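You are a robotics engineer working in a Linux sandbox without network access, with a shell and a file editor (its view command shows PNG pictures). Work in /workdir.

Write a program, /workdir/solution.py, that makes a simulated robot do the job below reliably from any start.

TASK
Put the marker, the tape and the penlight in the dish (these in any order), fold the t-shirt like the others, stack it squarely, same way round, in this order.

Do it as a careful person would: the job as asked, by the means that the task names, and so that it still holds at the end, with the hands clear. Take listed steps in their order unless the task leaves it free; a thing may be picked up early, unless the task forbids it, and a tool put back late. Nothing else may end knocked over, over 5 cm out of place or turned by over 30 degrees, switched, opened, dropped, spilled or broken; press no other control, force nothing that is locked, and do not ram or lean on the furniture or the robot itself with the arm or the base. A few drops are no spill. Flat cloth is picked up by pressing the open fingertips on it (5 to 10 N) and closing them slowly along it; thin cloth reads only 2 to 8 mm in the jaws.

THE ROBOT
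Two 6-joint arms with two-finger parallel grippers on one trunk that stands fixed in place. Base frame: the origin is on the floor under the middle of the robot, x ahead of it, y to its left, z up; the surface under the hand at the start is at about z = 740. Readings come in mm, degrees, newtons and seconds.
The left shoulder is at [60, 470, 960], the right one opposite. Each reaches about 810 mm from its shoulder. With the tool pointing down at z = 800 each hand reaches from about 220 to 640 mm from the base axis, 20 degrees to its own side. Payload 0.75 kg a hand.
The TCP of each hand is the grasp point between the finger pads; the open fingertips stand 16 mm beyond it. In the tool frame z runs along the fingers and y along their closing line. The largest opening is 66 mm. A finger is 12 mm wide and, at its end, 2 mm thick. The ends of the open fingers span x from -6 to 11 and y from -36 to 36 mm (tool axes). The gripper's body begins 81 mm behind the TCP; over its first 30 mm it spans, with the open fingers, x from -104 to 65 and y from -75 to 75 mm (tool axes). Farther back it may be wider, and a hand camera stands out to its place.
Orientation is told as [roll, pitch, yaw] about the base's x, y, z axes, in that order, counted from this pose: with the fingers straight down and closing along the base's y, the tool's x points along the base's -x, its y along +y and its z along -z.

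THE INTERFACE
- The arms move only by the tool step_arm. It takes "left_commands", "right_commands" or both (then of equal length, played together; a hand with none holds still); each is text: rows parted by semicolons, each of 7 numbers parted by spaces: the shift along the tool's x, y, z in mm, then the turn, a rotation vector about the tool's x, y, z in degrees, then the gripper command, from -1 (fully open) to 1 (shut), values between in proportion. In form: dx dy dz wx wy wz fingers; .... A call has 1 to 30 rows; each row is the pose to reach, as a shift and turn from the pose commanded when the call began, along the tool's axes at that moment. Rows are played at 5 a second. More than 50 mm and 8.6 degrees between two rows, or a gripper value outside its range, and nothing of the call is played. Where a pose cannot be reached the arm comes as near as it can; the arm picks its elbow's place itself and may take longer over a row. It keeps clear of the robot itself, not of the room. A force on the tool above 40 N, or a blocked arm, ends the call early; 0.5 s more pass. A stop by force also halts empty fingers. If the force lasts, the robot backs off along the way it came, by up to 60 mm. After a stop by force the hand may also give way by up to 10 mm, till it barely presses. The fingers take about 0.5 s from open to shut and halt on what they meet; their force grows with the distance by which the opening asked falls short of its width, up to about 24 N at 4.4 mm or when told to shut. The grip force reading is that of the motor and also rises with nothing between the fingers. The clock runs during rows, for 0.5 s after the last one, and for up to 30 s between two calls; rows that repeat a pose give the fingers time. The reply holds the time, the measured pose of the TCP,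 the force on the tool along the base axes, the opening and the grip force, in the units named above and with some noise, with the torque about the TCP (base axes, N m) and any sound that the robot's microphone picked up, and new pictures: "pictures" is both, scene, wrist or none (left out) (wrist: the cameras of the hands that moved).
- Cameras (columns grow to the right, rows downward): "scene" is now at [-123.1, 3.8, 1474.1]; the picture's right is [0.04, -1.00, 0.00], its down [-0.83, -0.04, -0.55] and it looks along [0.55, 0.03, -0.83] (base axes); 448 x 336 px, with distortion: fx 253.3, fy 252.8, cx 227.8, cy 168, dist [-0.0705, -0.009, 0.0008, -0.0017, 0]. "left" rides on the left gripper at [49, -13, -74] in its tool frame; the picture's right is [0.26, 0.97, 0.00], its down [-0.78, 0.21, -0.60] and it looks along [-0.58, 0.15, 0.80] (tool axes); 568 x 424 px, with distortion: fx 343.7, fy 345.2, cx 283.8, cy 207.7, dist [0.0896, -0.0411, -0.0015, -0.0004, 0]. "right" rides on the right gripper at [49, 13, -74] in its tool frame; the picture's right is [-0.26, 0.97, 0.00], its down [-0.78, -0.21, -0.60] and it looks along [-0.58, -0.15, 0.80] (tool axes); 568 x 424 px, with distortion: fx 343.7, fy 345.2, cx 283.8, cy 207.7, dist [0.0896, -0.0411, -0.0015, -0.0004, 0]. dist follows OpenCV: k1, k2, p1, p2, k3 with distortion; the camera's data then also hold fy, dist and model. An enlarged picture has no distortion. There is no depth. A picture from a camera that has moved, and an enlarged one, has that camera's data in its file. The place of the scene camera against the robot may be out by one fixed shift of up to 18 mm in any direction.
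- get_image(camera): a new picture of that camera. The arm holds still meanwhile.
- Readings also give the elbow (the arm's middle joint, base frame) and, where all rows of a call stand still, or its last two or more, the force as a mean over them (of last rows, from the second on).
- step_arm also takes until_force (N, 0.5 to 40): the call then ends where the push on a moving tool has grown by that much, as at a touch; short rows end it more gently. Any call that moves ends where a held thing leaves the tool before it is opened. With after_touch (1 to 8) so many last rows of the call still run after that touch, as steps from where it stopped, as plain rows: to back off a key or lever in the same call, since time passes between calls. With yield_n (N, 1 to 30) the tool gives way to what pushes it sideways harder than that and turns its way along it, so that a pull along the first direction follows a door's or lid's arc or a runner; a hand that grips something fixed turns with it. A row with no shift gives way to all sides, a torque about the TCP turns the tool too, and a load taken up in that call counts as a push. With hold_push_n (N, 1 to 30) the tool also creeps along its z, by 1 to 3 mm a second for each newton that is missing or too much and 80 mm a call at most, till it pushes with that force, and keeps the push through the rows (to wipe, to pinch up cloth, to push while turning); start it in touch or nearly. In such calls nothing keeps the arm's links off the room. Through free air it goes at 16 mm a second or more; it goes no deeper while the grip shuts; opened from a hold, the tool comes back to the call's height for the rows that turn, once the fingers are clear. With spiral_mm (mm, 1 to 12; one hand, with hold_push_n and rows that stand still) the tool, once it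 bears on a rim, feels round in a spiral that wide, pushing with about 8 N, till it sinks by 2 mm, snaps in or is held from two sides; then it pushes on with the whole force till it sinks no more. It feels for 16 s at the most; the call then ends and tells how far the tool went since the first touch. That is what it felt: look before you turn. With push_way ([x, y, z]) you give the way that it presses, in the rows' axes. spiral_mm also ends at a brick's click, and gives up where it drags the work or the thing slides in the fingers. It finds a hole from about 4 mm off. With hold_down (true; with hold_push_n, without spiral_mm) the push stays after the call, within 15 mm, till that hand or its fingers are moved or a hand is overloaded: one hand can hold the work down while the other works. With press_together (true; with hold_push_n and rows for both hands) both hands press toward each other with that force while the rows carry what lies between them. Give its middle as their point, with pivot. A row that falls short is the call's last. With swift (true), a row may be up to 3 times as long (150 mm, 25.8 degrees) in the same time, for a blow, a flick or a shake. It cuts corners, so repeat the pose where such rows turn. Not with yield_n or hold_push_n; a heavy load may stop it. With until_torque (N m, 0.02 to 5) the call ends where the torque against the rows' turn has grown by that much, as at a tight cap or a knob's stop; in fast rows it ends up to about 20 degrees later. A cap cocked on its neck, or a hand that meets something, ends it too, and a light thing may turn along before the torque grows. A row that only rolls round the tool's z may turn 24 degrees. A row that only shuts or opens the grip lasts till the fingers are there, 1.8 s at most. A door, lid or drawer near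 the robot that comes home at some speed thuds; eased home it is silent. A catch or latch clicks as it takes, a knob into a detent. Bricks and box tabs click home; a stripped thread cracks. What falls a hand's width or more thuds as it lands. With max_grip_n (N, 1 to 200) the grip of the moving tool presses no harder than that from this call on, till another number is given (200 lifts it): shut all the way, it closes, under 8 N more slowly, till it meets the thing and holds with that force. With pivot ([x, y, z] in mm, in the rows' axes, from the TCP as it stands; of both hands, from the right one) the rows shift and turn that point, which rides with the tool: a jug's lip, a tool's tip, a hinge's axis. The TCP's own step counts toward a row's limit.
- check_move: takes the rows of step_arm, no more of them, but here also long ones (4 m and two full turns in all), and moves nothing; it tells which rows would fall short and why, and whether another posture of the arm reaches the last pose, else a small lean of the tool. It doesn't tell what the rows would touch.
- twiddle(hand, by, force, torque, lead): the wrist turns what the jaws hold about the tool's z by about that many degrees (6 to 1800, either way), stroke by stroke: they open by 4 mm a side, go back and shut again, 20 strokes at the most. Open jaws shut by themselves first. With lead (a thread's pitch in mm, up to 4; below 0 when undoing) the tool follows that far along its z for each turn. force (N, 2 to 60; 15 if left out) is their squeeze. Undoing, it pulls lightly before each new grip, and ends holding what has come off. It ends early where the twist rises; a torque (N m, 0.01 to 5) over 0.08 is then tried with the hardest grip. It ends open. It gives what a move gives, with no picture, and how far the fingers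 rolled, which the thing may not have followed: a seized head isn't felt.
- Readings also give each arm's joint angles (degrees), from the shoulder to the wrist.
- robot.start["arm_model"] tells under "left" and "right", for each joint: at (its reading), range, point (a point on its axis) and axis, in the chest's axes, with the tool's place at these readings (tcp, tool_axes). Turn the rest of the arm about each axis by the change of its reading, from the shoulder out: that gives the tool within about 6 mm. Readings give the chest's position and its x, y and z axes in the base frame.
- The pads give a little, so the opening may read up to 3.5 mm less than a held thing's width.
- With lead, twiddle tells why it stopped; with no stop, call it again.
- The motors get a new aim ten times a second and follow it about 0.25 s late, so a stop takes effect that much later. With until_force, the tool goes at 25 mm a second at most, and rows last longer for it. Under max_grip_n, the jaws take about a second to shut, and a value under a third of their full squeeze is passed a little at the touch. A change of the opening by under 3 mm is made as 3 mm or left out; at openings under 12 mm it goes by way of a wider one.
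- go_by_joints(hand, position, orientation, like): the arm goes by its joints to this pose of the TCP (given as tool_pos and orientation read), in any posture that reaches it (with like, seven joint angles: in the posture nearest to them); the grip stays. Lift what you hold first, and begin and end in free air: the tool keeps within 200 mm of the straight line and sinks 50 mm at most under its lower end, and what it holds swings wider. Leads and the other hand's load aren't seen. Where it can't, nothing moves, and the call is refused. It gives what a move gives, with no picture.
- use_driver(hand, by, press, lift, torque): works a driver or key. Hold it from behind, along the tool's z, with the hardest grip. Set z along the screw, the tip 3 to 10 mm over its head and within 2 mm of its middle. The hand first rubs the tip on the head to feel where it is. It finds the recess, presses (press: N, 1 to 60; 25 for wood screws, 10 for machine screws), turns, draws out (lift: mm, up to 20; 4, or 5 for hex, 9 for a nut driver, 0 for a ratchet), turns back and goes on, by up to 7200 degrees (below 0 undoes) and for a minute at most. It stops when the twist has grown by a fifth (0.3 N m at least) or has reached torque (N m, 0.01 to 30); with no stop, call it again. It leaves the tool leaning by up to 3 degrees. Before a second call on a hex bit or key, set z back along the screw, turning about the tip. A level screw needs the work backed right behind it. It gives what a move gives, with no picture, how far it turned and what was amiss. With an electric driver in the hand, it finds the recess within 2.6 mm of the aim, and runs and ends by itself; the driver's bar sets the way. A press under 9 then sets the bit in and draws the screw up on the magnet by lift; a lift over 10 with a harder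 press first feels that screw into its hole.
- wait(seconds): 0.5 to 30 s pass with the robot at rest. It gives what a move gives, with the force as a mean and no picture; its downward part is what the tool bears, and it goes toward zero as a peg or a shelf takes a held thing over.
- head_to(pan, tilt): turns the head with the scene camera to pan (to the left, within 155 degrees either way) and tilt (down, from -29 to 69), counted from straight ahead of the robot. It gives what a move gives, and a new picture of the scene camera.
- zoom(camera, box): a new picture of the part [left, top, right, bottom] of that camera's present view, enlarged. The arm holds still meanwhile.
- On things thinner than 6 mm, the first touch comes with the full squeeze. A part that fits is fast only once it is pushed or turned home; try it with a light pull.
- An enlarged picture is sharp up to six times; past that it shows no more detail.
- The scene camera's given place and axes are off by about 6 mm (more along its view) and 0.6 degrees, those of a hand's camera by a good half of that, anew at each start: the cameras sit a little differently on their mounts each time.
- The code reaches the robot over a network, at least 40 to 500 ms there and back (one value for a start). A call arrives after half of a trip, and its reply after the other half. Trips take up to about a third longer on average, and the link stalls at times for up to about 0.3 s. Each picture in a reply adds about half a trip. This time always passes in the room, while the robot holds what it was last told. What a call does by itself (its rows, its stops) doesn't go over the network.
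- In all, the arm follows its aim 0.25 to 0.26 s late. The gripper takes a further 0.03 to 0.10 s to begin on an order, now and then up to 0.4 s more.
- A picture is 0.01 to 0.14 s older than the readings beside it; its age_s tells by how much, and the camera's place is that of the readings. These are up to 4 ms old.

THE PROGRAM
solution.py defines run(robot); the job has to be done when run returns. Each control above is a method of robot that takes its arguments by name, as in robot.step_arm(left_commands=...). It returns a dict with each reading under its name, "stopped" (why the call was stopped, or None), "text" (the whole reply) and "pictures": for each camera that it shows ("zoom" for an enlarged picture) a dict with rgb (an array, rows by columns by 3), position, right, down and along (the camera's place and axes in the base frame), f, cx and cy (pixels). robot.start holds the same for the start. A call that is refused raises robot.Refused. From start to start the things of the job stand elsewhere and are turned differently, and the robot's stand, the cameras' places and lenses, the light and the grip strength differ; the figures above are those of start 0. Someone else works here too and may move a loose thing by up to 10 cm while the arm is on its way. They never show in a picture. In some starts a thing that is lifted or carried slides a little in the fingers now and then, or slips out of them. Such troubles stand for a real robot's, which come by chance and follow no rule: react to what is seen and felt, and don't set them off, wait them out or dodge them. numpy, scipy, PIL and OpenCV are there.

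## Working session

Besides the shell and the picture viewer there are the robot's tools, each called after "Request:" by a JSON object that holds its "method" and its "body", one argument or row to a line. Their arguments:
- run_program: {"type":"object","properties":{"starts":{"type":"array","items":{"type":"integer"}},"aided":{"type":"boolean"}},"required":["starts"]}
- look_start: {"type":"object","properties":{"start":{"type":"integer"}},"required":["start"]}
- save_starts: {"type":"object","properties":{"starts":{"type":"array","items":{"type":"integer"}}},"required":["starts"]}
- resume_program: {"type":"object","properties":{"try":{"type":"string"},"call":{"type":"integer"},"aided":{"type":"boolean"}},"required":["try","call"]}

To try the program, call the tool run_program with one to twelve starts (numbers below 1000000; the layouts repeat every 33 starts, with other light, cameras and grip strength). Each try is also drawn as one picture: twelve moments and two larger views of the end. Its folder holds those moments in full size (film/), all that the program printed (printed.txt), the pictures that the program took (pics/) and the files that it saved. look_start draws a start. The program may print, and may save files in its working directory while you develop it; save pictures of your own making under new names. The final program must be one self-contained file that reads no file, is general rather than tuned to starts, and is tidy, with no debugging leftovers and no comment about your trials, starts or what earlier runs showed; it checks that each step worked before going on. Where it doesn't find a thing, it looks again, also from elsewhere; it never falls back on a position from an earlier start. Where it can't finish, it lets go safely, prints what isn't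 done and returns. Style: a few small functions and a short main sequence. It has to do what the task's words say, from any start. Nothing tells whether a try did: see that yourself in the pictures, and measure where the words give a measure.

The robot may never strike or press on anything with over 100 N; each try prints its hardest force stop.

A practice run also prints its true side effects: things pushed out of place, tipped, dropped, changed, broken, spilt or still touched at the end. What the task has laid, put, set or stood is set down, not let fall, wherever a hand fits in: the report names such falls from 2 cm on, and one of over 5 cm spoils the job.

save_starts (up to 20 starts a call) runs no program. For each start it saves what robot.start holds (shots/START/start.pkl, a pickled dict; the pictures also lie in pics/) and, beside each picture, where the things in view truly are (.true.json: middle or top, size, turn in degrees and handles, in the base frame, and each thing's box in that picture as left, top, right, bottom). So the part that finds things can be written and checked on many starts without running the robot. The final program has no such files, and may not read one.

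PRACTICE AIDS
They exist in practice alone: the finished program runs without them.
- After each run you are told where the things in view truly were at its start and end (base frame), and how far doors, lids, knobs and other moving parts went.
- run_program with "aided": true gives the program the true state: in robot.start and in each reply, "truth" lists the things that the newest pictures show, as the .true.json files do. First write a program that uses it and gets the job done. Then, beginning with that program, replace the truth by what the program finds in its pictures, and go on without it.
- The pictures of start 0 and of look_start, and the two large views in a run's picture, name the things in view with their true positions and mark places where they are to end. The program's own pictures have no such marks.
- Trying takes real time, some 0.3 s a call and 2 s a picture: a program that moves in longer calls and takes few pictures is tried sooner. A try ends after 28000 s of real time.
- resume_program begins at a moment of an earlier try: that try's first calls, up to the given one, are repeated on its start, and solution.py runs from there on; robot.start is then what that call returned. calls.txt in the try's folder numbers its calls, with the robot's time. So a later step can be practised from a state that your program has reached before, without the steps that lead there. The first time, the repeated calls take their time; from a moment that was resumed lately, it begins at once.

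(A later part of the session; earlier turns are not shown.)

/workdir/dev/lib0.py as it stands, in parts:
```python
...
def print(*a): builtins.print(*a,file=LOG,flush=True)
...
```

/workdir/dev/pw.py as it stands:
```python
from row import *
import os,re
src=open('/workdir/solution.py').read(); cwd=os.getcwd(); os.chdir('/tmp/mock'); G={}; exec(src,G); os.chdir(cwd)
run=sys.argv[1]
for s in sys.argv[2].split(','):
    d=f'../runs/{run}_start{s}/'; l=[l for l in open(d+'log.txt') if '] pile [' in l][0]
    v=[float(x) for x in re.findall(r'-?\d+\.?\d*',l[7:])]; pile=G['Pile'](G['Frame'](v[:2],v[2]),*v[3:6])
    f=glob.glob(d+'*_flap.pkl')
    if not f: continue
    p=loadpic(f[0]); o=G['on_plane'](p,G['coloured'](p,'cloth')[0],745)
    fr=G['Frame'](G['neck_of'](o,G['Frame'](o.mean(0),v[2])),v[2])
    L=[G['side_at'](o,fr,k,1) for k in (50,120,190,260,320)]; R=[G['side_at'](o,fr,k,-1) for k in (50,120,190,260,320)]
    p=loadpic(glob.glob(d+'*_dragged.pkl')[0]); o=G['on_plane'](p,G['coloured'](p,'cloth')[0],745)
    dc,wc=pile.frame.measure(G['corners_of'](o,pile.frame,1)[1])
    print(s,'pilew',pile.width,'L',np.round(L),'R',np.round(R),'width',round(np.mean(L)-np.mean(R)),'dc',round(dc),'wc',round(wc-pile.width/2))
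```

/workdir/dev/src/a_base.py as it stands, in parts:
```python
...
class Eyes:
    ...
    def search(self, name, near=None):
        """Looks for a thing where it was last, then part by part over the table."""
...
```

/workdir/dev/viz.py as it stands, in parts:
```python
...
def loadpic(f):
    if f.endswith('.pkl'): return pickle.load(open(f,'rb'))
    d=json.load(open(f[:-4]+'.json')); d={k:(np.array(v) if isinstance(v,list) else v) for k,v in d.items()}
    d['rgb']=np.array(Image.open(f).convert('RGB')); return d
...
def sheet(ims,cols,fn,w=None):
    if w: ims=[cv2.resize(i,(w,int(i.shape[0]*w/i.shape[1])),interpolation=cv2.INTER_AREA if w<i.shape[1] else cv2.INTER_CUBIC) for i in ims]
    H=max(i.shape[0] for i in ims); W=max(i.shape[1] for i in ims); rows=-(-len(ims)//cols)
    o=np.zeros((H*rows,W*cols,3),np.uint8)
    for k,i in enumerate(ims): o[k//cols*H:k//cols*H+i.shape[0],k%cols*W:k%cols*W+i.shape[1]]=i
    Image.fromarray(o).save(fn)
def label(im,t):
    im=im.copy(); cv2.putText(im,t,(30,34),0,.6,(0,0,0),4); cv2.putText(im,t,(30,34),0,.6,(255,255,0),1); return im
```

```bash
cd /workdir/dev; for s in 24 25 26 4 27 29 14 31 16 23; do echo "== $s"; grep -E " side | pull | keep | packet| corner| ppinch| held|FAILED" ../runs/021_start$s/log.txt | cut -c8-150; done; python3 row.py 021 24,25,26,4,27,29,14,31,16,23 flap,dragged,rawturn2,end0 8 200; cp out/b.png out/c.png; python3 wv.py 021 24,25,26,4,27,29,14,31,16,23 0,-1 6 260
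```

```text
== 24
 packet [118, 119, 115, -144, -141, -141] 264
 corner [-13. 375.] -5
 side -1 insets [57, 36, 11, 12, 23] near,far [-14.  20.]
 side 1 insets [-19, -21, -24, -28, -28] near,far [-6. -4.]
 pull 326 29 -28 28 12
 pull 60 65 -18 58 18
 ppinch [ 1. -2.  6.] [-0.6, -2.3, 16.0] 2 [1.5, -5.1, 14.0] 9.0
 held 7.5
 ppinch [ 1. -2.  3.] [-2.6, 0.6, 3.3] -2 [3.3, -3.3, 10.2] 4.1
 held 3.8
 side -1 insets [11, 8, 1, -1, 8] near,far [-7. -4.]
 side 1 insets [-16, -16, -17, -15, -19] near,far [-14.  -7.]
 keep 323 10 -19 14 5
 keep 59 12 -16 14 8
== 25
 packet [122, 121, 118, -148, -153, -155] 275
 corner [ -5. 403.] 3
 side -1 insets [14, 6, 5, 12, 32] near,far [13. -9.]
 side 1 insets [-48, -51, -45, -41, -42] near,far [ 9. -9.]
 pull 309 32 -41 36 -10
 pull 60 14 -48 22 8
 ppinch [-0.  1.  4.] [0.8, -2.1, 4.5] -2 [-0.9, -1.7, 14.0] 8.0
 held 6.7
 ppinch [-2. -0.  3.] [-6.9, 5.1, 2.2] -6 [10.1, -7.4, 9.6] 6.1
 held 4.4
FAILED an edge of the t-shirt is not where it should be
== 26
 packet [118, 121, 120, -143, -139, -142] 263
 corner [  3. 381.] 11
 side -1 insets [48, 28, 9, 9, 27] near,far [-6. 12.]
 side 1 insets [-16, -13, -17, -20, -24] near,far [-7. -1.]
 pull 328 32 -26 29 4
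 pull 60 58 -18 51 10
 ppinch [ 0. -4.  5.] [0.7, 0.0, 3.7] 1 [1.0, -3.2, 9.0] 7.8
 held 6.5
 ppinch [-1. -0.  4.] [-6.7, 4.5, 2.0] -1 [1.2, -3.1, 11.1] 4.4
 held 3.9
 side -1 insets [8, 2, -6, -5, -2] near,far [ 3. -8.]
 side 1 insets [-17, -12, -4, -1, -6] near,far [-12.  -8.]
 keep 319 -2 -6 2 -5
 keep 60 11 -18 15 8
== 4
 packet [111, 107, 106, -142, -146, -149] 256
 corner [ -8. 393.] 0
 side -1 insets [19, 9, 0, 5, 11] near,far [-2.  8.]
 side 1 insets [-6, -6, -7, -12, -18] near,far [ 2. -7.]
 pull 325 17 -19 18 0
 pull 60 21 -6 14 8
 ppinch [1. 0. 4.] [1.1, -1.8, 3.5] -2 [3.6, -7.3, 8.0] 3.3
 held 3.0
 ppinch [-0. -1.  2.] [1.3, 0.4, 3.6] -3 [9.8, -7.2, 8.3] 6.6
 held 4.5
 side -1 insets [8, 2, -1, 0, 7] near,far [-4. -6.]
 side 1 insets [-5, -7, -6, -6, -8] near,far [-13.  -8.]
 keep 328 7 -8 7 2
 keep 60 9 -5 7 8
== 27
STOP 56.7 stopped in row 1 (left hand): the held thing left the tool; the commanded pose is now the measured one 8 [] {'left': (array([342., 45
 packet [123, 123, 123, -134, -145, -157] 271
 corner [-11. 399.] -3
 side -1 insets [39, 13, 10, 12, 19] near,far [10. 13.]
 side 1 insets [-22, -25, -38, -42, -45] near,far [ 5. -7.]
 pull 317 19 -45 27 -10
 pull 60 45 -21 38 11
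 ppinch [0. 1. 3.] [0.9, -1.1, 4.0] -2 [1.2, -5.5, 10.4] 7.6
 held 6.4
 ppinch [-0.  0.  3.] [1.3, -0.3, 2.4] -4 [8.9, -3.9, 9.4] 7.2
 held 6.8
 side -1 insets [-4, -10, -3, -14, -10] near,far [ 6. -4.]
 side 1 insets [-9, -13, -28, -28, -34] near,far [ -5. -11.]
 keep 320 -10 -34 -2 -8
 keep 59 -3 -9 3 8
== 29
 packet [125, 118, 117, -132, -141, -153] 262
 corner [  1. 400.] 9
 side -1 insets [36, 20, 9, 9, 11] near,far [ 4. -2.]
 side 1 insets [-20, -18, -22, -21, -20] near,far [-0. -7.]
 keep 321 11 -20 15 -6
 pull 60 40 -19 33 8
 ppinch [ 1. -0.  3.] [0.1, -0.8, 3.1] -1 [10.4, -7.5, 8.9] 4.6
 held 2.6
 side -1 insets [10, 13, 5, 8, 11] near,far [  4. -13.]
 side 1 insets [-7, -9, -16, -13, -12] near,far [ -0. -10.]
 keep 320 11 -12 12 -6
 keep 60 10 -6 8 8
== 14
 packet [133, 132, 128, -131, -141, -152] 274
 corner [-11. 397.] -3
 side -1 insets [22, 12, 9, 12, 31] near,far [-1.  5.]
 side 1 insets [-22, -23, -20, -33, -42] near,far [ 6. -5.]
 pull 325 36 -42 39 -1
 pull 60 25 -22 23 8
 ppinch [ 1. -0.  2.] [1.2, -1.5, 3.4] -1 [1.1, -5.0, 9.9] 7.8
 held 7.0
 ppinch [ 0. -0.  3.] [-0.3, 0.4, 2.7] -4 [3.9, -4.0, 10.5] 4.4
 held 4.1
 side -1 insets [0, -4, 17, -12, -5] near,far [  0. -12.]
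 side 1 insets [-9, -6, -11, -24, -38] near,far [-3. -8.]
 keep 324 -5 -38 3 -2
 keep 60 0 -9 4 8
== 31
 packet [121, 120, 117, -139, -140, -141] 262
 corner [ -3. 395.] 5
 side -1 insets [29, 11, 3, 4, 17] near,far [-0. 12.]
 side 1 insets [-18, -20, -20, -26, -33] near,far [ 7. -6.]
 pull 319 21 -33 27 -2
 pull 60 37 -19 30 10
 ppinch [ 1. -2.  2.] [-0.7, -0.1, 6.9] 1 [1.0, -2.5, 10.4] 8.7
 held 7.5
 ppinch [ 1. -2.  4.] [1.7, 0.3, 4.3] -3 [6.3, -4.2, 10.2] 4.5
 held 4.3
 side -1 insets [2, -7, -13, -18, -18] near,far [-0. -8.]
 side 1 insets [-10, -11, -10, -9, -7] near,far [-10.  -6.]
 keep 319 -17 -7 -9 -2
 keep 60 4 -10 7 8
== 16
 packet [124, 122, 118, -155, -150, -149] 274
 corner [  3. 411.] 11
 side -1 insets [32, 12, 7, 10, 10] near,far [ 9. 12.]
 side 1 insets [-41, -30, -25, -23, -27] near,far [ 7. -1.]
 pull 312 15 -27 21 -10
 pull 60 37 -42 40 10
 ppinch [ 1. -0.  1.] [1.0, -2.8, 4.7] -2 [1.2, -4.3, 10.6] 9.1
 held 8.0
 ppinch [-1. -1.  2.] [2.0, -0.8, 3.7] -3 [8.1, -6.6, 11.7] 6.4
 held 3.9
 side -1 insets [-11, -12, -14, -16, -13] near,far [-2. -8.]
 side 1 insets [-29, -24, -17, -13, -14] near,far [ 4. -9.]
 keep 322 -10 -14 -2 0
 keep 60 -9 -28 -1 8
== 23
 packet [120, 115, 113, -146, -147, -148] 264
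 corner [  3. 400.] 11
 side -1 insets [64, 38, 8, 6, 13] near,far [-5. 20.]
 side 1 insets [-14, -16, -17, -15, -14] near,far [-13.  -1.]
 keep 324 16 -14 15 3
 pull 60 68 -14 61 18
 ppinch [-1.  0.  5.] [-8.3, 3.3, 6.0] 3 [3.5, -2.0, 9.8] 4.2
 held 3.8
 side -1 insets [9, 8, 4, 6, 12] near,far [-4.  7.]
 side 1 insets [-15, -16, -16, -14, -14] near,far [-14.  -2.]
 keep 322 13 -14 14 2
 keep 60 9 -15 12 8
```

View /workdir/dev/out/c.png

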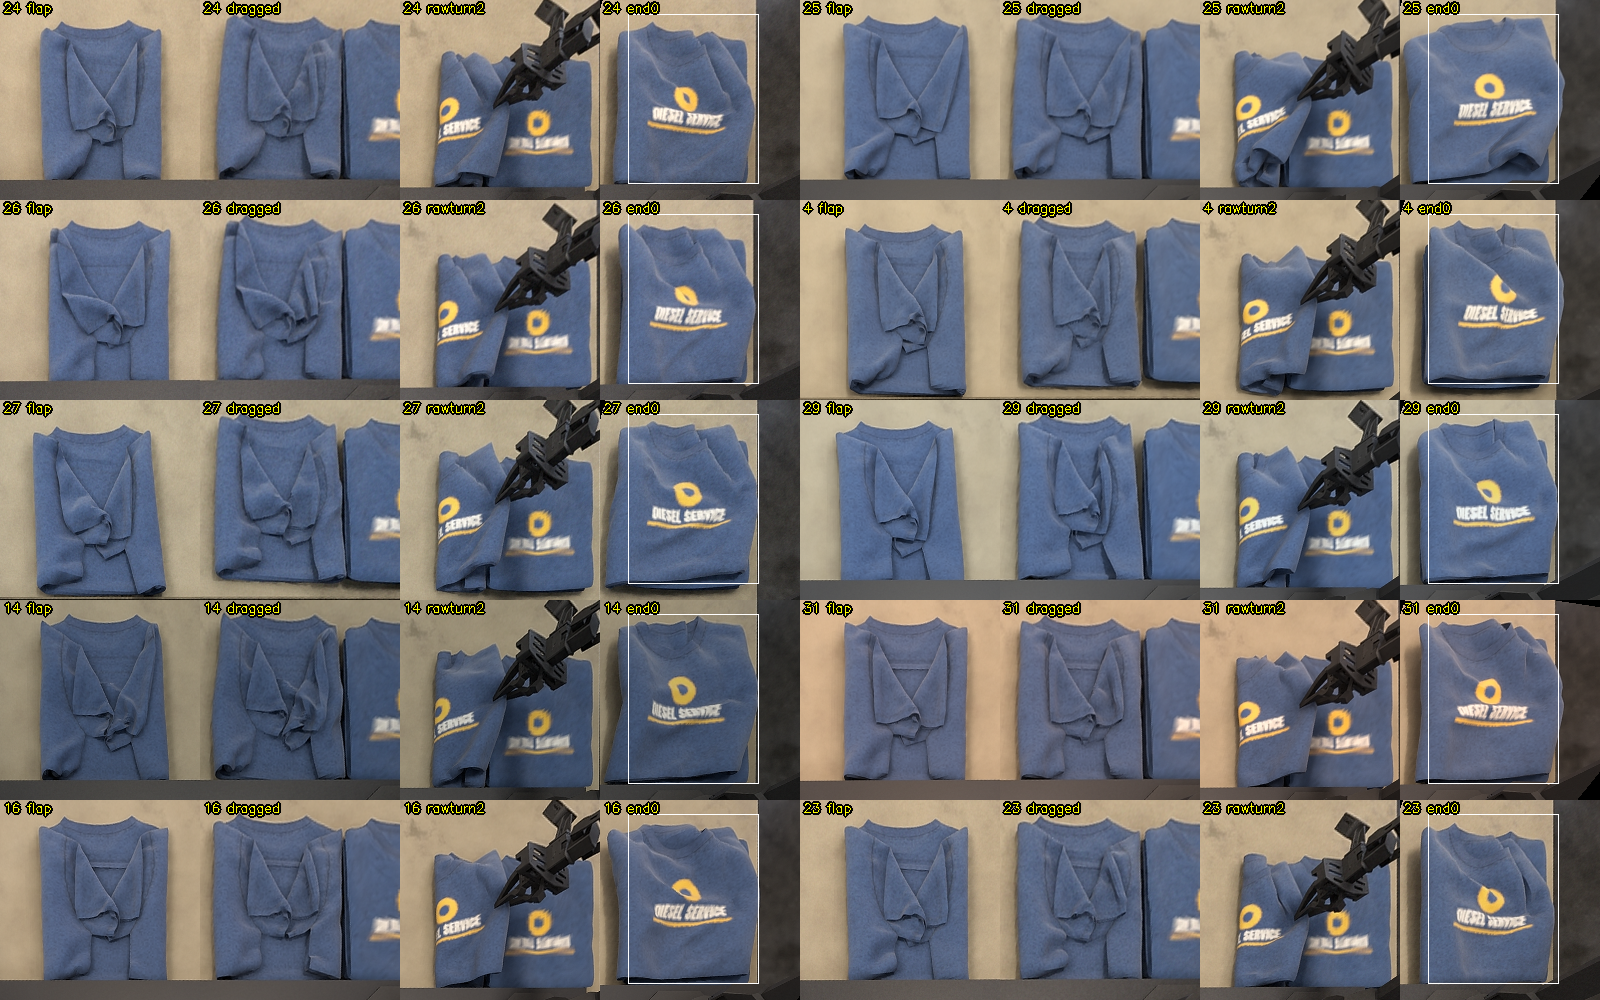

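View /workdir/dev/out/b.png

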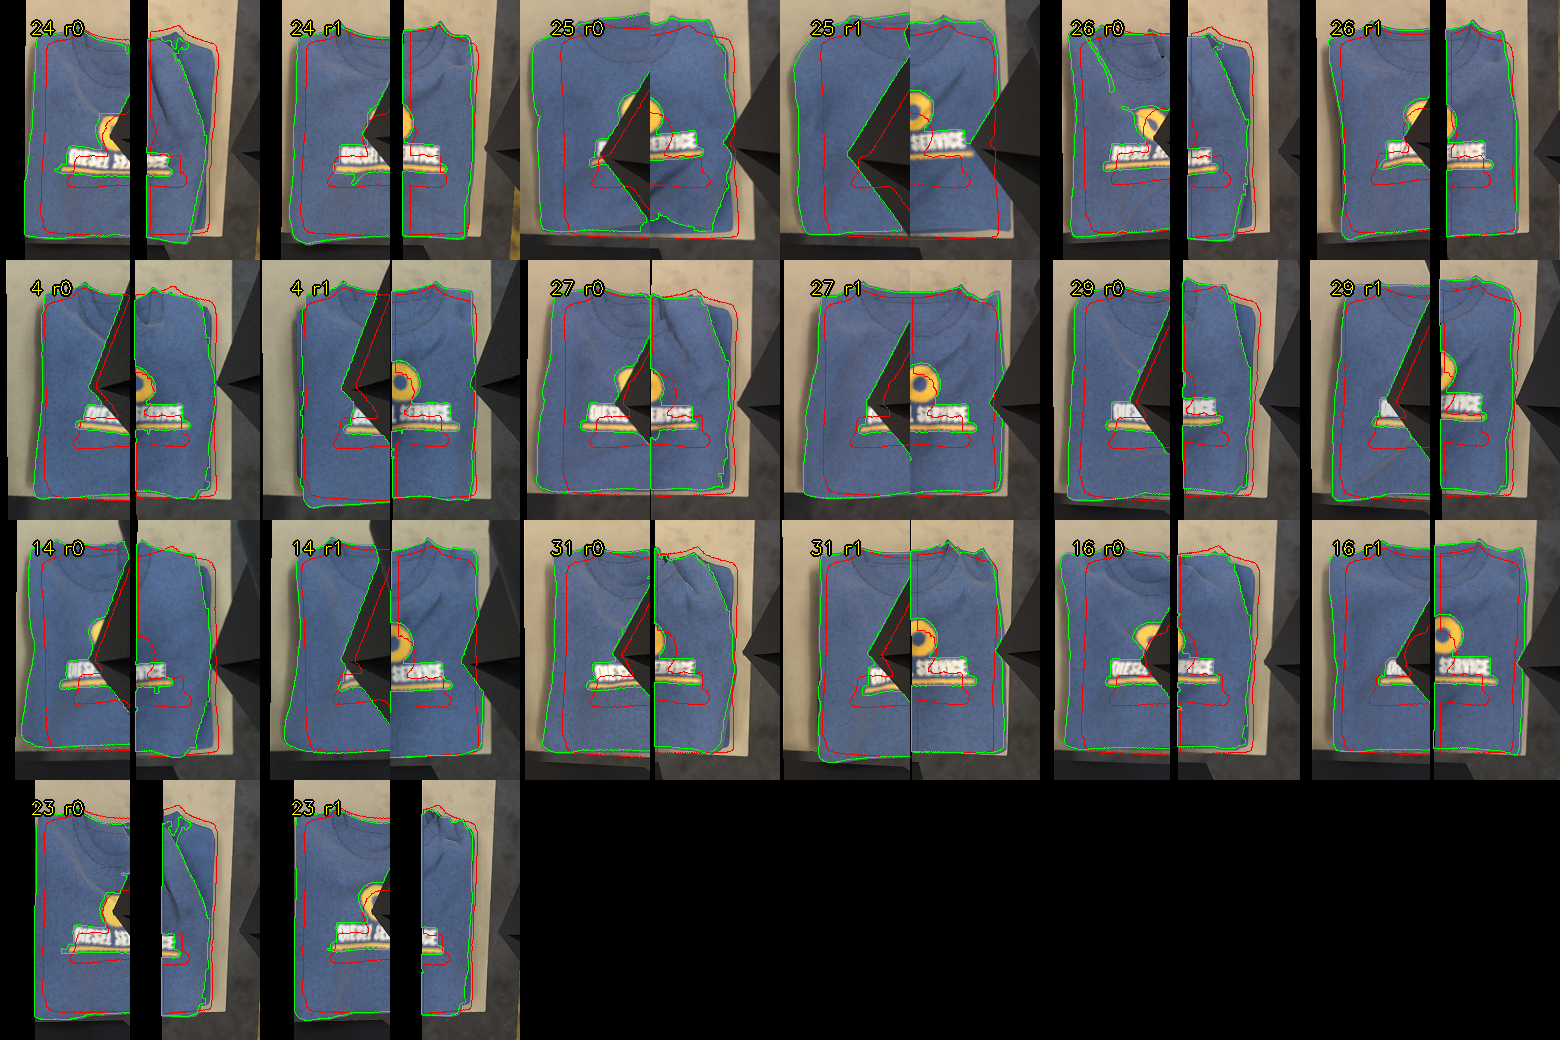

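```bash
cd /workdir/dev; python3 pw.py 021 24,25,26,4,27,29,14,31,16,23; grep -v "out of reach" ../runs/021_start28/log.txt | cut -c1-210 | head -24; grep -c STOP ../runs/021_start28/log.txt; grep STOP ../runs/021_start28/log.txt | head -3 | cut -c1-420; echo; grep -v "out of reach" ../runs/021_start30/log.txt | sed -n '/marker/,$p' | grep -v jaws | cut -c1-200 | head -70
```

```text
24 pilew 274.0 L [117. 118. 115. 114. 110.] R [-146. -146. -146. -148. -147.] width 261 dc -11 wc 238
25 pilew 279.0 L [122. 122. 122. 121. 120.] R [-148. -151. -152. -152. -152.] width 272 dc -4 wc 261
26 pilew 275.0 L [118. 120. 122. 122. 121.] R [-143. -141. -139. -141. -141.] width 261 dc 3 wc 243
4 pilew 276.0 L [112. 110. 108. 108. 108.] R [-142. -144. -145. -147. -147.] width 254 dc 13 wc -22
27 pilew 277.0 L [122. 121. 118. 116. 113.] R [-136. -143. -151. -160. -167.] width 270 dc -11 wc 259
29 pilew 279.0 L [126. 119. 118. 116. 116.] R [-132. -137. -142. -150. -154.] width 262 dc 1 wc 258
14 pilew 278.0 L [133. 130. 133. 132. 129.] R [-131. -136. -139. -146. -151.] width 272 dc -7 wc 259
31 pilew 276.0 L [122. 122. 124. 125. 124.] R [-138. -139. -136. -137. -134.] width 260 dc 15 wc -21
16 pilew 278.0 L [123. 120. 118. 116. 112.] R [-156. -155. -153. -154. -154.] width 272 dc 4 wc 270
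23 pilew 275.0 L [120. 117. 116. 114. 113.] R [-146. -146. -147. -147. -148.] width 263 dc 5 wc 261
[  19] calib [ -5.4  -9.8 -20.3   0.1  -0.2   0.5] [[-1.0, -1.0], [-2.0, 1.0], [-1.0, -1.0], [12.0, -1.0], [-1.0, -1.0], [13.0, 1.0], [8.0, 4.0], [-5.0, 0.0]]
[  29] STOP 19.6 stopped in row 14 (right hand): the force on the tool changed by as much as was asked; the commanded pose now lies on the row's line, as far along as the tool got 17 [] {'right': (array([ 426.,
[  29] pile top 775.1682136288293
[  33] pile [ 616. -595.] -1.1 [362. 279. 775.]
[  53] dish [376. 375.] 177 386.8543254003653 [379.0, 379.0, 755.0]
[  56] pick left penlight [645. 403.] 84 (array([646., 403.]), 82, 19) {'centre': [647.0, 404.0, 749.0], 'yaw': 83.0}
[  70]  jaws [ 6.  -0.6  0.1]
[  70]  aside [13.9 -1.9] [-7.5 -1.6  9.2]
[  93]  jaws [ 1.5 -0.1  0.1]
[  93]  aside [13.9 -1.9] [-11.6   0.2   2.9]
[ 115]  down (0, 0) [-15.9  -1.5  19.1]
[ 133] pick left penlight [728. 418.] 79 (array([728., 418.]), 79, 19) {'centre': [728.0, 419.0, 749.0], 'yaw': 78.0}
[ 169]  jaws [ 5.2 -3.1  0.2]
[ 169]  aside [-13.6   2.7] [-19.4   5.2   4.3]
[ 176]  jaws [ 5.1 -3.1  0.2]
[ 176]  aside [-0.7  0.1] [-5.3  2.2 -3.9]
[ 180]  down (0, 3) [-4.8  1.9 12.4]
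[ 196] pick left penlight [728. 419.] 79 (array([728., 418.]), 78, 19) {'centre': [728.0, 419.0, 749.0], 'yaw': 78.0}
[ 236]  jaws [ 5.4 -2.6  0.6]
[ 236]  aside [-11.9   2.4] [-19.1   8.   12. ]
[ 247]  jaws [ 0.4 -0.2  0.1]
[ 247]  aside [ 4.3 -0.9] [-8.1  3.8 -0.3]
[ 266]  down (0.3, 3) [-9.9  1.4 12.6]
[ 282] pick left penlight [728. 419.] 79 (array([728., 418.]), 78, 19) {'centre': [728.0, 419.0, 749.0], 'yaw': 78.0}
525
[  29] STOP 19.6 stopped in row 14 (right hand): the force on the tool changed by as much as was asked; the commanded pose now lies on the row's line, as far along as the tool got 17 [] {'right': (array([ 426., -588.,  745.]), array([ 4.,  3., 30.]))}
[  55] STOP 36.8 None 7 ['left hand out of reach, approached as far as the arm can: row 6 (row 6: joint 2 at its end (1 is at the shoulder); short by 5.0 mm and 1.0 degrees)'] {'left': (array([645., 403., 865.]), array([-6., -3., -1.]))}
[  58] STOP 38.8 None 2 ['left hand out of reach, approached as far as the arm can: row 2 (row 2: joint 2 at its end (1 is at the shoulder); short by 22.0 mm and 0.0 degrees)'] {'left': (array([646., 403., 780.]), array([-7., -4., 23.]))}

[ 205] pick right marker [ 313. -326.] 183 (array([ 314., -325.]), 2, 20) {'centre': [314.0, -325.0, 751.0], 'yaw': 2.0}
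[ 209]  aside [ 0.1 -2.1] [ 0.9 -0.8 -1.1]
[ 210]  down (0, 0) [ 0.   0.6 -0.4]
[ 214]  lifted True 16.6
[ 231]  set [309. -68.] 105 [1.  2.5 0.8] 16.6
[ 258] pick left marker [309. -61.] 104 (array([306., -61.]), 104, 20) {'centre': [309.0, -61.0, 755.0], 'yaw': 104.0}
[ 262]  aside [8.3 2.1] [-0.2 -0.1 -1.1]
[ 266]  aside [0.7 0.2] [ 0.1 -0.3 -0.6]
[ 267]  down (0, 0) [ 1.4 -0.9  3.8]
[ 287] STOP 131.1 stopped in row 2 (left hand): the held thing left the tool; the commanded pose is now the measured one 2 [] {'left': (array([315., -57., 797.]), array([ -2.,   4., -18.]))}
[ 287]  lifted False 0.0
[ 305] pick left marker [307. -57.] 105 (array([305., -56.]), 105, 20) {'centre': [308.0, -56.0, 755.0], 'yaw': 105.0}
[ 309]  aside [8.3 2.2] [ 0.3  0.5 -2.2]
[ 313]  aside [0.6 0.2] [-0.2  0.1 -0.5]
[ 314]  down (0, 3) [ 0.1 -0.6  4.5]
[ 329]  lifted False 0.0
[ 351] pick left marker [319. -54.] 104 (array([317., -53.]), 104, 20) {'centre': [321.0, -53.0, 753.0], 'yaw': 105.0}
[ 357]  aside [8.2 2.1] [ 2.1 -2.6  3.9]
[ 359]  aside [1.4 0.4] [ 0.3 -0.9  1.3]
[ 364]  down (0.3, 3) [ 0.3 -1.8  5.1]
[ 375]  lifted False 0.0
[ 397] pick left marker [308. -54.] 105 (array([305., -54.]), 105, 20) {'centre': [309.0, -53.0, 753.0], 'yaw': 106.0}
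[ 407]  aside [9.1 2.5] [-3.   8.6  4.8]
[ 417]  aside [-0.1 -0. ] [-5.8  2.9  5. ]
[ 422]  down (-0.3, 3) [-1.7  2.  11.9]
[ 437] pick left marker [308. -54.] 105 (array([305., -54.]), 105, 20) {'centre': [309.0, -53.0, 753.0], 'yaw': 106.0}
[ 443]  aside [8.5 2.3] [-0.1 -0.8 -1.5]
[ 446]  aside [0.5 0.1] [-1.1  0.1  0.3]
[ 447]  down (0, 7) [-0.2 -0.4  2.1]
[ 449]  lifted False 0.0
[ 464] pick left marker [307. -54.] 105 (array([305., -54.]), 105, 20) {'centre': [309.0, -53.0, 753.0], 'yaw': 106.0}
[ 470]  aside [8.5 2.3] [-0.6  0.3 -2.3]
[ 472]  aside [0.5 0.2] [-0.9  0.   1.6]
[ 474]  down (0, 0) [ 0.  -1.   3.5]
[ 484]  lifted False 0.0
[ 516] pick left marker [281. -63.] 98 (array([279., -62.]), 99, 20) {'centre': [284.0, -62.0, 752.0], 'yaw': 99.0}
[ 520]  aside [8.9 1.4] [-0.8 -1.1  0.3]
[ 522]  aside [0.3 0.1] [-1.7  0.1 -1.7]
[ 524]  down (0, 3) [1.2 1.5 1.6]
[ 529]  lifted False 0.0
[ 543] pick left marker [267. -68.] 107 (array([265., -68.]), 106, 20) {'centre': [268.0, -69.0, 750.0], 'yaw': 106.0}
[ 548]  aside [9.5 2.8] [ 0.8 -2.   3.9]
[ 553]  aside [2.5 0.7] [-1.3  2.4 -2.9]
[ 556]  down (0.3, 3) [ 1.8 -0.7  6.2]
[ 562] pick left marker [267. -68.] 105 (array([264., -68.]), 105, 20) {'centre': [268.0, -69.0, 750.0], 'yaw': 106.0}
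[ 574]  aside [11.1  3.1] [-3.1  6.9  5.1]
[ 584]  aside [0.5 0.1] [-5.8  5.5  1.6]
[ 589]  down (-0.3, 3) [-2.3  4.8  8.9]
[ 599] FAILED the marker could not be put in the dish
```

```bash
cd /workdir/dev; grep -h "out of reach" ../runs/021_start30/log.txt | cut -c1-260 | sed -n '1,6p'; grep -c "out of reach" ../runs/021_start*/log.txt; python3 - <<'EOF'
from viz import *
ims=[]
for run,pat,n in (('021_start28','*_hand_penlight.pkl',4),('021_start30','*_hand_marker.pkl',8)):
    for f in sorted(glob.glob(f'../runs/{run}/{pat}'),key=lambda f:int(f.split('/')[-1].split('_')[0]))[:n]:
        p=loadpic(f); ims.append(label(cv2.resize(p['rgb'],(400,300)),f.split('/')[-1]))
for f in sorted(glob.glob('../runs/021_start30/*_pick_marker.pkl'),key=lambda f:int(f.split('/')[-1].split('_')[0]))[1:5]:
    p=loadpic(f); ims.append(label(cv2.resize(p['rgb'],(400,300)),f.split('/')[-1]))
sheet(ims,4,'out/b.png')
EOF
python3 - <<'EOF'
import pickle
s=pickle.load(open('/workdir/shots/0/start.pkl','rb'))
for j in s['arm_model']['left']['joints'] if 'joints' in s['arm_model']['left'] else s['arm_model']['left']: print(j)
print(s['arm_model']['left'])
EOF
```

```text
[ 398] STOP 171.4 None 2 ['left hand out of reach, approached as far as the arm can: row 2 (row 2: joint 2 at its end (1 is at the shoulder); short by 18.0 mm and 0.0 degrees)'] {'left': (array([314., -85., 780.]), array([-3., 12., 15.]))}
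[ 399] STOP 172.2 None 3 ['left hand out of reach, approached as far as the arm can: row 1 (row 1: joint 2 at its end (1 is at the shoulder); short by 10.0 mm and 0.0 degrees)'] {'left': (array([312., -79., 785.]), array([-1.,  4.,  4.]))}
[ 401] STOP 173.1 None 2 ['left hand out of reach, approached as far as the arm can: row 1 (row 1: joint 2 at its end (1 is at the shoulder); short by 11.0 mm and 0.0 degrees)'] {'left': (array([314., -85., 774.]), array([-3., 12.,  6.]))}
[ 401] STOP 173.8 None 2 ['left hand out of reach, approached as far as the arm can: row 1 (row 1: joint 2 at its end (1 is at the shoulder); short by 6.0 mm and 0.0 degrees)'] {'left': (array([312., -79., 777.]), array([-2.,  8., -2.]))}
[ 402] STOP 174.6 None 1 ['left hand out of reach, approached as far as the arm can: row 1 (row 1: joint 2 at its end (1 is at the shoulder); short by 6.0 mm and 0.0 degrees)'] {'left': (array([314., -85., 774.]), array([-3., 12.,  3.]))}
[ 403] STOP 175.4 None 2 ['left hand out of reach, approached as far as the arm can: row 1 (row 1: joint 2 at its end (1 is at the shoulder); short by 13.0 mm and 0.0 degrees)'] {'left': (array([314., -85., 774.]), array([-3.,  9.,  7.]))}
../runs/021_start14/log.txt:7
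../runs/021_start16/log.txt:0
../runs/021_start23/log.txt:0
../runs/021_start24/log.txt:0
../runs/021_start25/log.txt:0
../runs/021_start26/log.txt:0
../runs/021_start27/log.txt:0
../runs/021_start28/log.txt:524
../runs/021_start29/log.txt:0
../runs/021_start30/log.txt:47
../runs/021_start31/log.txt:0
../runs/021_start4/log.txt:0
at
range
point
axis
slides
tcp
tool_axes
{'at': [52.63, 20.03, 0.0, 65.26, 0.13, 95.77, 52.44], 'range': [[-175.0, 175.0], [-104.0, 70.0], [0.0, 0.0], [2.0, 178.0], [-175.0, 175.0], [-105.0, 126.0], [-175.0, 175.0]], 'point': [[60.0, 470.0, -48.0], [60.0, 470.0, 0.0], [60.0, 470.0, 0.0], [156.3, 343.9, 261.5], [277.3, 185.5, 277.9], [337.8, 106.3, 286.1], [336.4, 107.6, 181.4]], 'axis': [[0.0, 0.0, -1.0], [0.7948, 0.6069, 0.0], [0.0, 0.0, 0.0], [0.7948, 0.6069, 0.0], [-0.6048, 0.7921, -0.0822], [0.7949, 0.6067, -0.0023], [0.013, -0.0132, 0.9998]], 'slides': [False, False, False, False, False, False, False], 'tcp': [335.2, 108.9, 86.4], 'tool_axes': [[-0.9999, 0.0028, 0.0122], [0.003, 0.9999, 0.0131], [-0.0122, 0.0132, -0.9998]]}
```

View /workdir/dev/out/b.png

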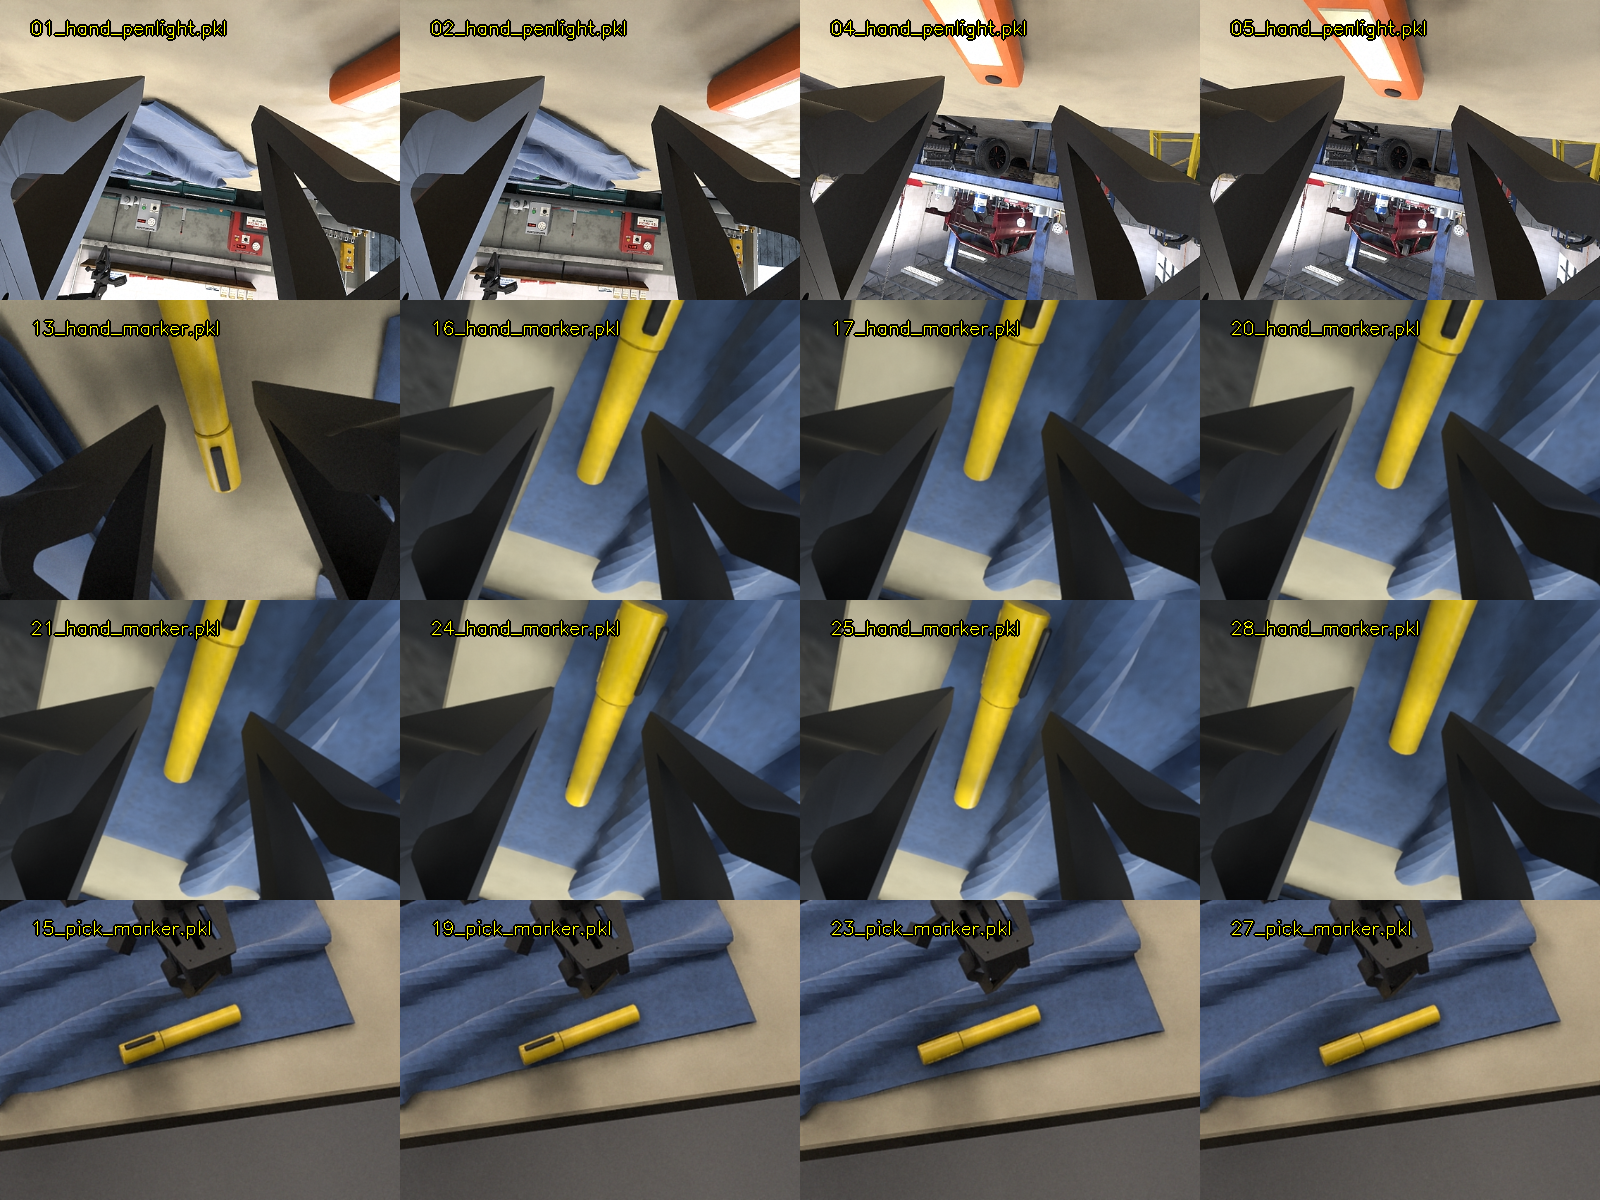

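```bash
cd /workdir/dev; cat > ps.py <<'EOF'
import glob,re,sys,collections
rows=collections.defaultdict(list)
for run in sys.argv[1].split(','):
  for f in sorted(glob.glob(f'../runs/{run}_start*/log.txt')):
    cur=None
    for l in open(f):
        m=re.search(r'\] pick (\w+) (\w+) \[\s*(-?\d+)\.\s+(-?\d+)\.',l)
        if m:
            z=re.search(r"'centre': \[[^,]+,[^,]+, (\d+)",l)
            cur=dict(k=(m[1],m[2]),xy=(int(m[3]),int(m[4])),s=f.split('/')[2].replace('_start','/')[1:],z=z and z[1],like='')
        elif '  down' in l and cur: cur['dz']=float(l.strip().rstrip(']').split()[-1]) if not l.strip().endswith(' ]') else float(l.strip()[:-1].split()[-1]); cur['res']='blocked'; rows[cur['k']].append(cur)
        elif 'likeness' in l and cur: cur['like']=l.split()[-1]
        elif ' lifted' in l and cur: cur['res']='ok' if 'True' in l else ('cloth' if cur['like'] else 'miss')
for k,v in rows.items():
    print(k,len(v),collections.Counter(r['res'] for r in v))
    if k[0]=='left' and k[1]!='penlight': print('   ',' '.join('%s:%s/%.0f/%s/%s'%(r['s'],r['z'][1:],r['dz'],r['res'][0],r['like'][1:]) for r in sorted(v,key=lambda r:r['xy'])))
    else: print('   ',[(r['s'],r['dz'],r['res']) for r in v if r['res']!='ok'])
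EOF
python3 ps.py 018,019,020,021; python3 - <<'EOF'
import json,glob,numpy as np
for name in ('penlight','marker','tape','dish'):
    out=[]
    for s in range(33):
        for f in glob.glob(f'/workdir/shots/{s}/pics/*.true.json'):
            T=json.load(open(f)); T=T if isinstance(T,list) else T.get('things',T)
            t=[t for t in T if t['name']==name and 'centre' in t]
            if t: c=t[0]['centre']; out.append((round(np.hypot(c[0]-60,abs(c[1])-470)),s,int(c[0]),int(c[1]),int(t[0].get('yaw',0)))); break
    print(name,len(out),sorted(out)[-8:],sorted(out,key=lambda o:o[2])[:3])
EOF
```

```text
('left', 'penlight') 67 Counter({'ok': 47, 'blocked': 17, 'miss': 3})
    [('18/12', -1.1, 'miss'), ('18/9', 0.2, 'miss'), ('20/16', 17.1, 'blocked'), ('20/16', 18.5, 'blocked'), ('20/16', 19.8, 'blocked'), ('20/16', 21.1, 'blocked'), ('20/16', 22.6, 'blocked'), ('20/16', 23.8, 'blocked'), ('20/16', 25.0, 'blocked'), ('21/14', 1.5, 'miss'), ('21/28', 19.1, 'blocked'), ('21/28', 12.4, 'blocked'), ('21/28', 12.6, 'blocked'), ('21/28', 13.9, 'blocked'), ('21/28', 16.4, 'blocked'), ('21/28', 15.9, 'blocked'), ('21/28', 15.7, 'blocked'), ('21/28', 22.2, 'blocked'), ('21/28', 17.0, 'blocked'), ('21/28', 12.5, 'blocked')]
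('right', 'tape') 47 Counter({'ok': 47})
    []
('left', 'tape') 66 Counter({'ok': 46, 'blocked': 16, 'cloth': 4})
    20/22:56/2/o/.96 20/13:56/1/o/.98 21/30:56/3/o/.99 21/27:56/4/o/.98 18/12:56/-2/o/.97 19/12:56/-1/o/.97 20/18:56/16/b/ 20/18:56/7/o/.98 20/22:56/3/o/.98 21/4:56/-0/o/.96 20/19:56/-0/o/.95 20/20:56/0/o/.94 18/20:56/-1/o/.96 19/20:56/-0/o/.96 18/3:56/-2/o/.9 20/3:56/-2/o/.95 19/3:56/-2/o/.97 19/10:56/4/o/.96 18/10:56/3/o/.96 19/2:56/-0/o/.94 18/2:56/0/o/.93 19/1:56/-1/o/.97 20/14:69/3/c/.66 18/11:56/5/o/.97 18/1:56/3/o/.97 20/21:56/2/o/.96 19/11:56/5/o/.97 21/25:56/10/b/ 21/25:56/5/o/.98 20/23:56/8/o/.97 21/26:56/3/o/.97 21/31:56/7/b/ 21/29:56/9/b/ 20/17:56/1/o/.97 20/14:68/6/c/.45 18/0:56/-0/o/.97 18/9:56/1/o/.98 21/31:56/2/o/.97 20/15:56/-0/o/.97 19/9:56/2/o/.98 21/29:56/11/b/ 21/29:56/3/o/.98 20/14:68/12/b/ 19/0:56/-0/o/.96 19/8:56/4/o/.98 21/23:56/8/b/ 18/8:56/5/o/.98 18/5:56/2/o/.98 21/23:56/11/b/ 21/23:56/14/b/ 21/23:56/5/o/.97 19/5:56/6/o/.98 20/14:56/11/b/ 21/14:56/5/o/.91 19/7:56/-1/o/.97 18/7:56/7/o/.97 21/16:56/15/b/ 21/16:56/6/b/ 21/16:56/16/b/ 21/16:56/4/o/.97 21/24:56/6/b/ 21/24:56/8/b/ 21/24:56/5/b/ 21/24:56/2/o/.98 20/14:68/4/c/.2 20/14:68/3/c/.19
('right', 'marker') 51 Counter({'ok': 45, 'cloth': 6})
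    [('20/23', 0.5, 'cloth'), ('20/23', 1.0, 'cloth'), ('20/23', 0.2, 'cloth'), ('20/23', -0.1, 'cloth'), ('20/23', -0.1, 'cloth'), ('20/23', 0.2, 'cloth')]
('left', 'marker') 56 Counter({'ok': 43, 'blocked': 6, 'miss': 6, 'cloth': 1})
    21/30:50/6/b/ 21/30:50/9/b/ 21/30:52/2/m/ 21/30:55/4/m/ 21/30:53/4/m/ 21/30:53/12/b/ 21/30:53/2/m/ 21/30:55/4/m/ 20/22:55/4/o/.98 20/13:55/0/o/.98 18/12:55/1/o/.99 19/12:55/-0/o/.97 20/18:55/1/o/.98 21/27:55/2/o/.98 21/30:53/5/m/ 21/4:54/-1/o/.98 20/19:55/-2/o/.97 20/20:55/-2/o/.96 18/20:55/-2/o/.96 19/20:55/-3/o/.89 18/3:53/5/o/.97 19/3:55/1/o/.98 20/3:55/2/o/.97 18/2:54/1/o/.95 19/2:54/1/o/.95 18/10:55/5/o/.98 19/10:55/4/o/.97 18/1:55/-1/o/.97 20/21:55/1/o/.94 20/17:55/4/o/.97 19/1:55/-0/o/.97 21/23:55/4/o/.97 20/21:55/-1/c/.35 21/29:55/2/o/.98 19/8:55/1/o/.98 21/25:55/-1/o/.98 21/26:55/3/o/.98 18/11:55/3/o/.97 19/11:55/4/o/.97 18/8:55/1/o/.99 20/15:55/-1/o/.96 21/31:55/1/o/.98 19/0:55/0/o/.97 18/9:55/-1/o/.97 18/0:55/-3/o/.92 19/9:55/5/o/.97 21/14:55/13/b/ 21/14:55/7/b/ 21/14:55/17/b/ 21/14:55/-2/o/.92 19/5:55/1/o/.98 18/5:55/-3/o/.99 21/16:55/5/o/.99 21/24:55/-1/o/.99 19/7:55/1/o/.97 18/7:55/2/o/.97
penlight 33 [(524, 13, 579, 400, 112), (534, 3, 583, 362, -50), (559, 2, 606, 350, 158), (559, 9, 603, 339, 177), (560, 4, 615, 398, -59), (569, 29, 623, 391, 97), (579, 0, 623, 333, 114), (591, 28, 647, 404, 83)] [(420, 23, 433, 276, -62), (435, 6, 440, 259, -96), (432, 20, 442, 269, -94)]
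marker 33 [(321, 28, 353, -338, -4), (322, 12, 317, -276, 7), (333, 3, 372, -355, -23), (335, 27, 333, -275, 17), (355, 2, 390, -339, 3), (370, 13, 394, -311, -31), (376, 22, 380, -272, 8), (387, 19, 424, -338, 23)] [(249, 7, 269, -334, -2), (258, 11, 270, -320, 10), (249, 17, 270, -336, -25)]
tape 33 [(472, 12, 498, -295, -96), (473, 4, 522, -369, -98), (489, 19, 532, -342, -86), (497, 22, 529, -307, -95), (498, 30, 524, -290, -70), (500, 13, 529, -296, -92), (506, 32, 542, -317, -118), (509, 27, 544, -314, -70)] [(350, 20, 401, -389, -107), (378, 17, 424, -368, -92), (389, 21, 426, -337, -95)]
dish 32 [(326, 31, 316, 268, -87), (330, 19, 347, 307, -87), (330, 30, 372, 361, -88), (345, 4, 358, 297, -87), (348, 28, 384, 344, -91), (353, 8, 356, 277, -100), (353, 29, 368, 297, -85), (387, 3, 417, 321, -78)] [(267, 23, 292, 337, -87), (305, 15, 296, 277, -100), (257, 7, 297, 370, -84)]
```

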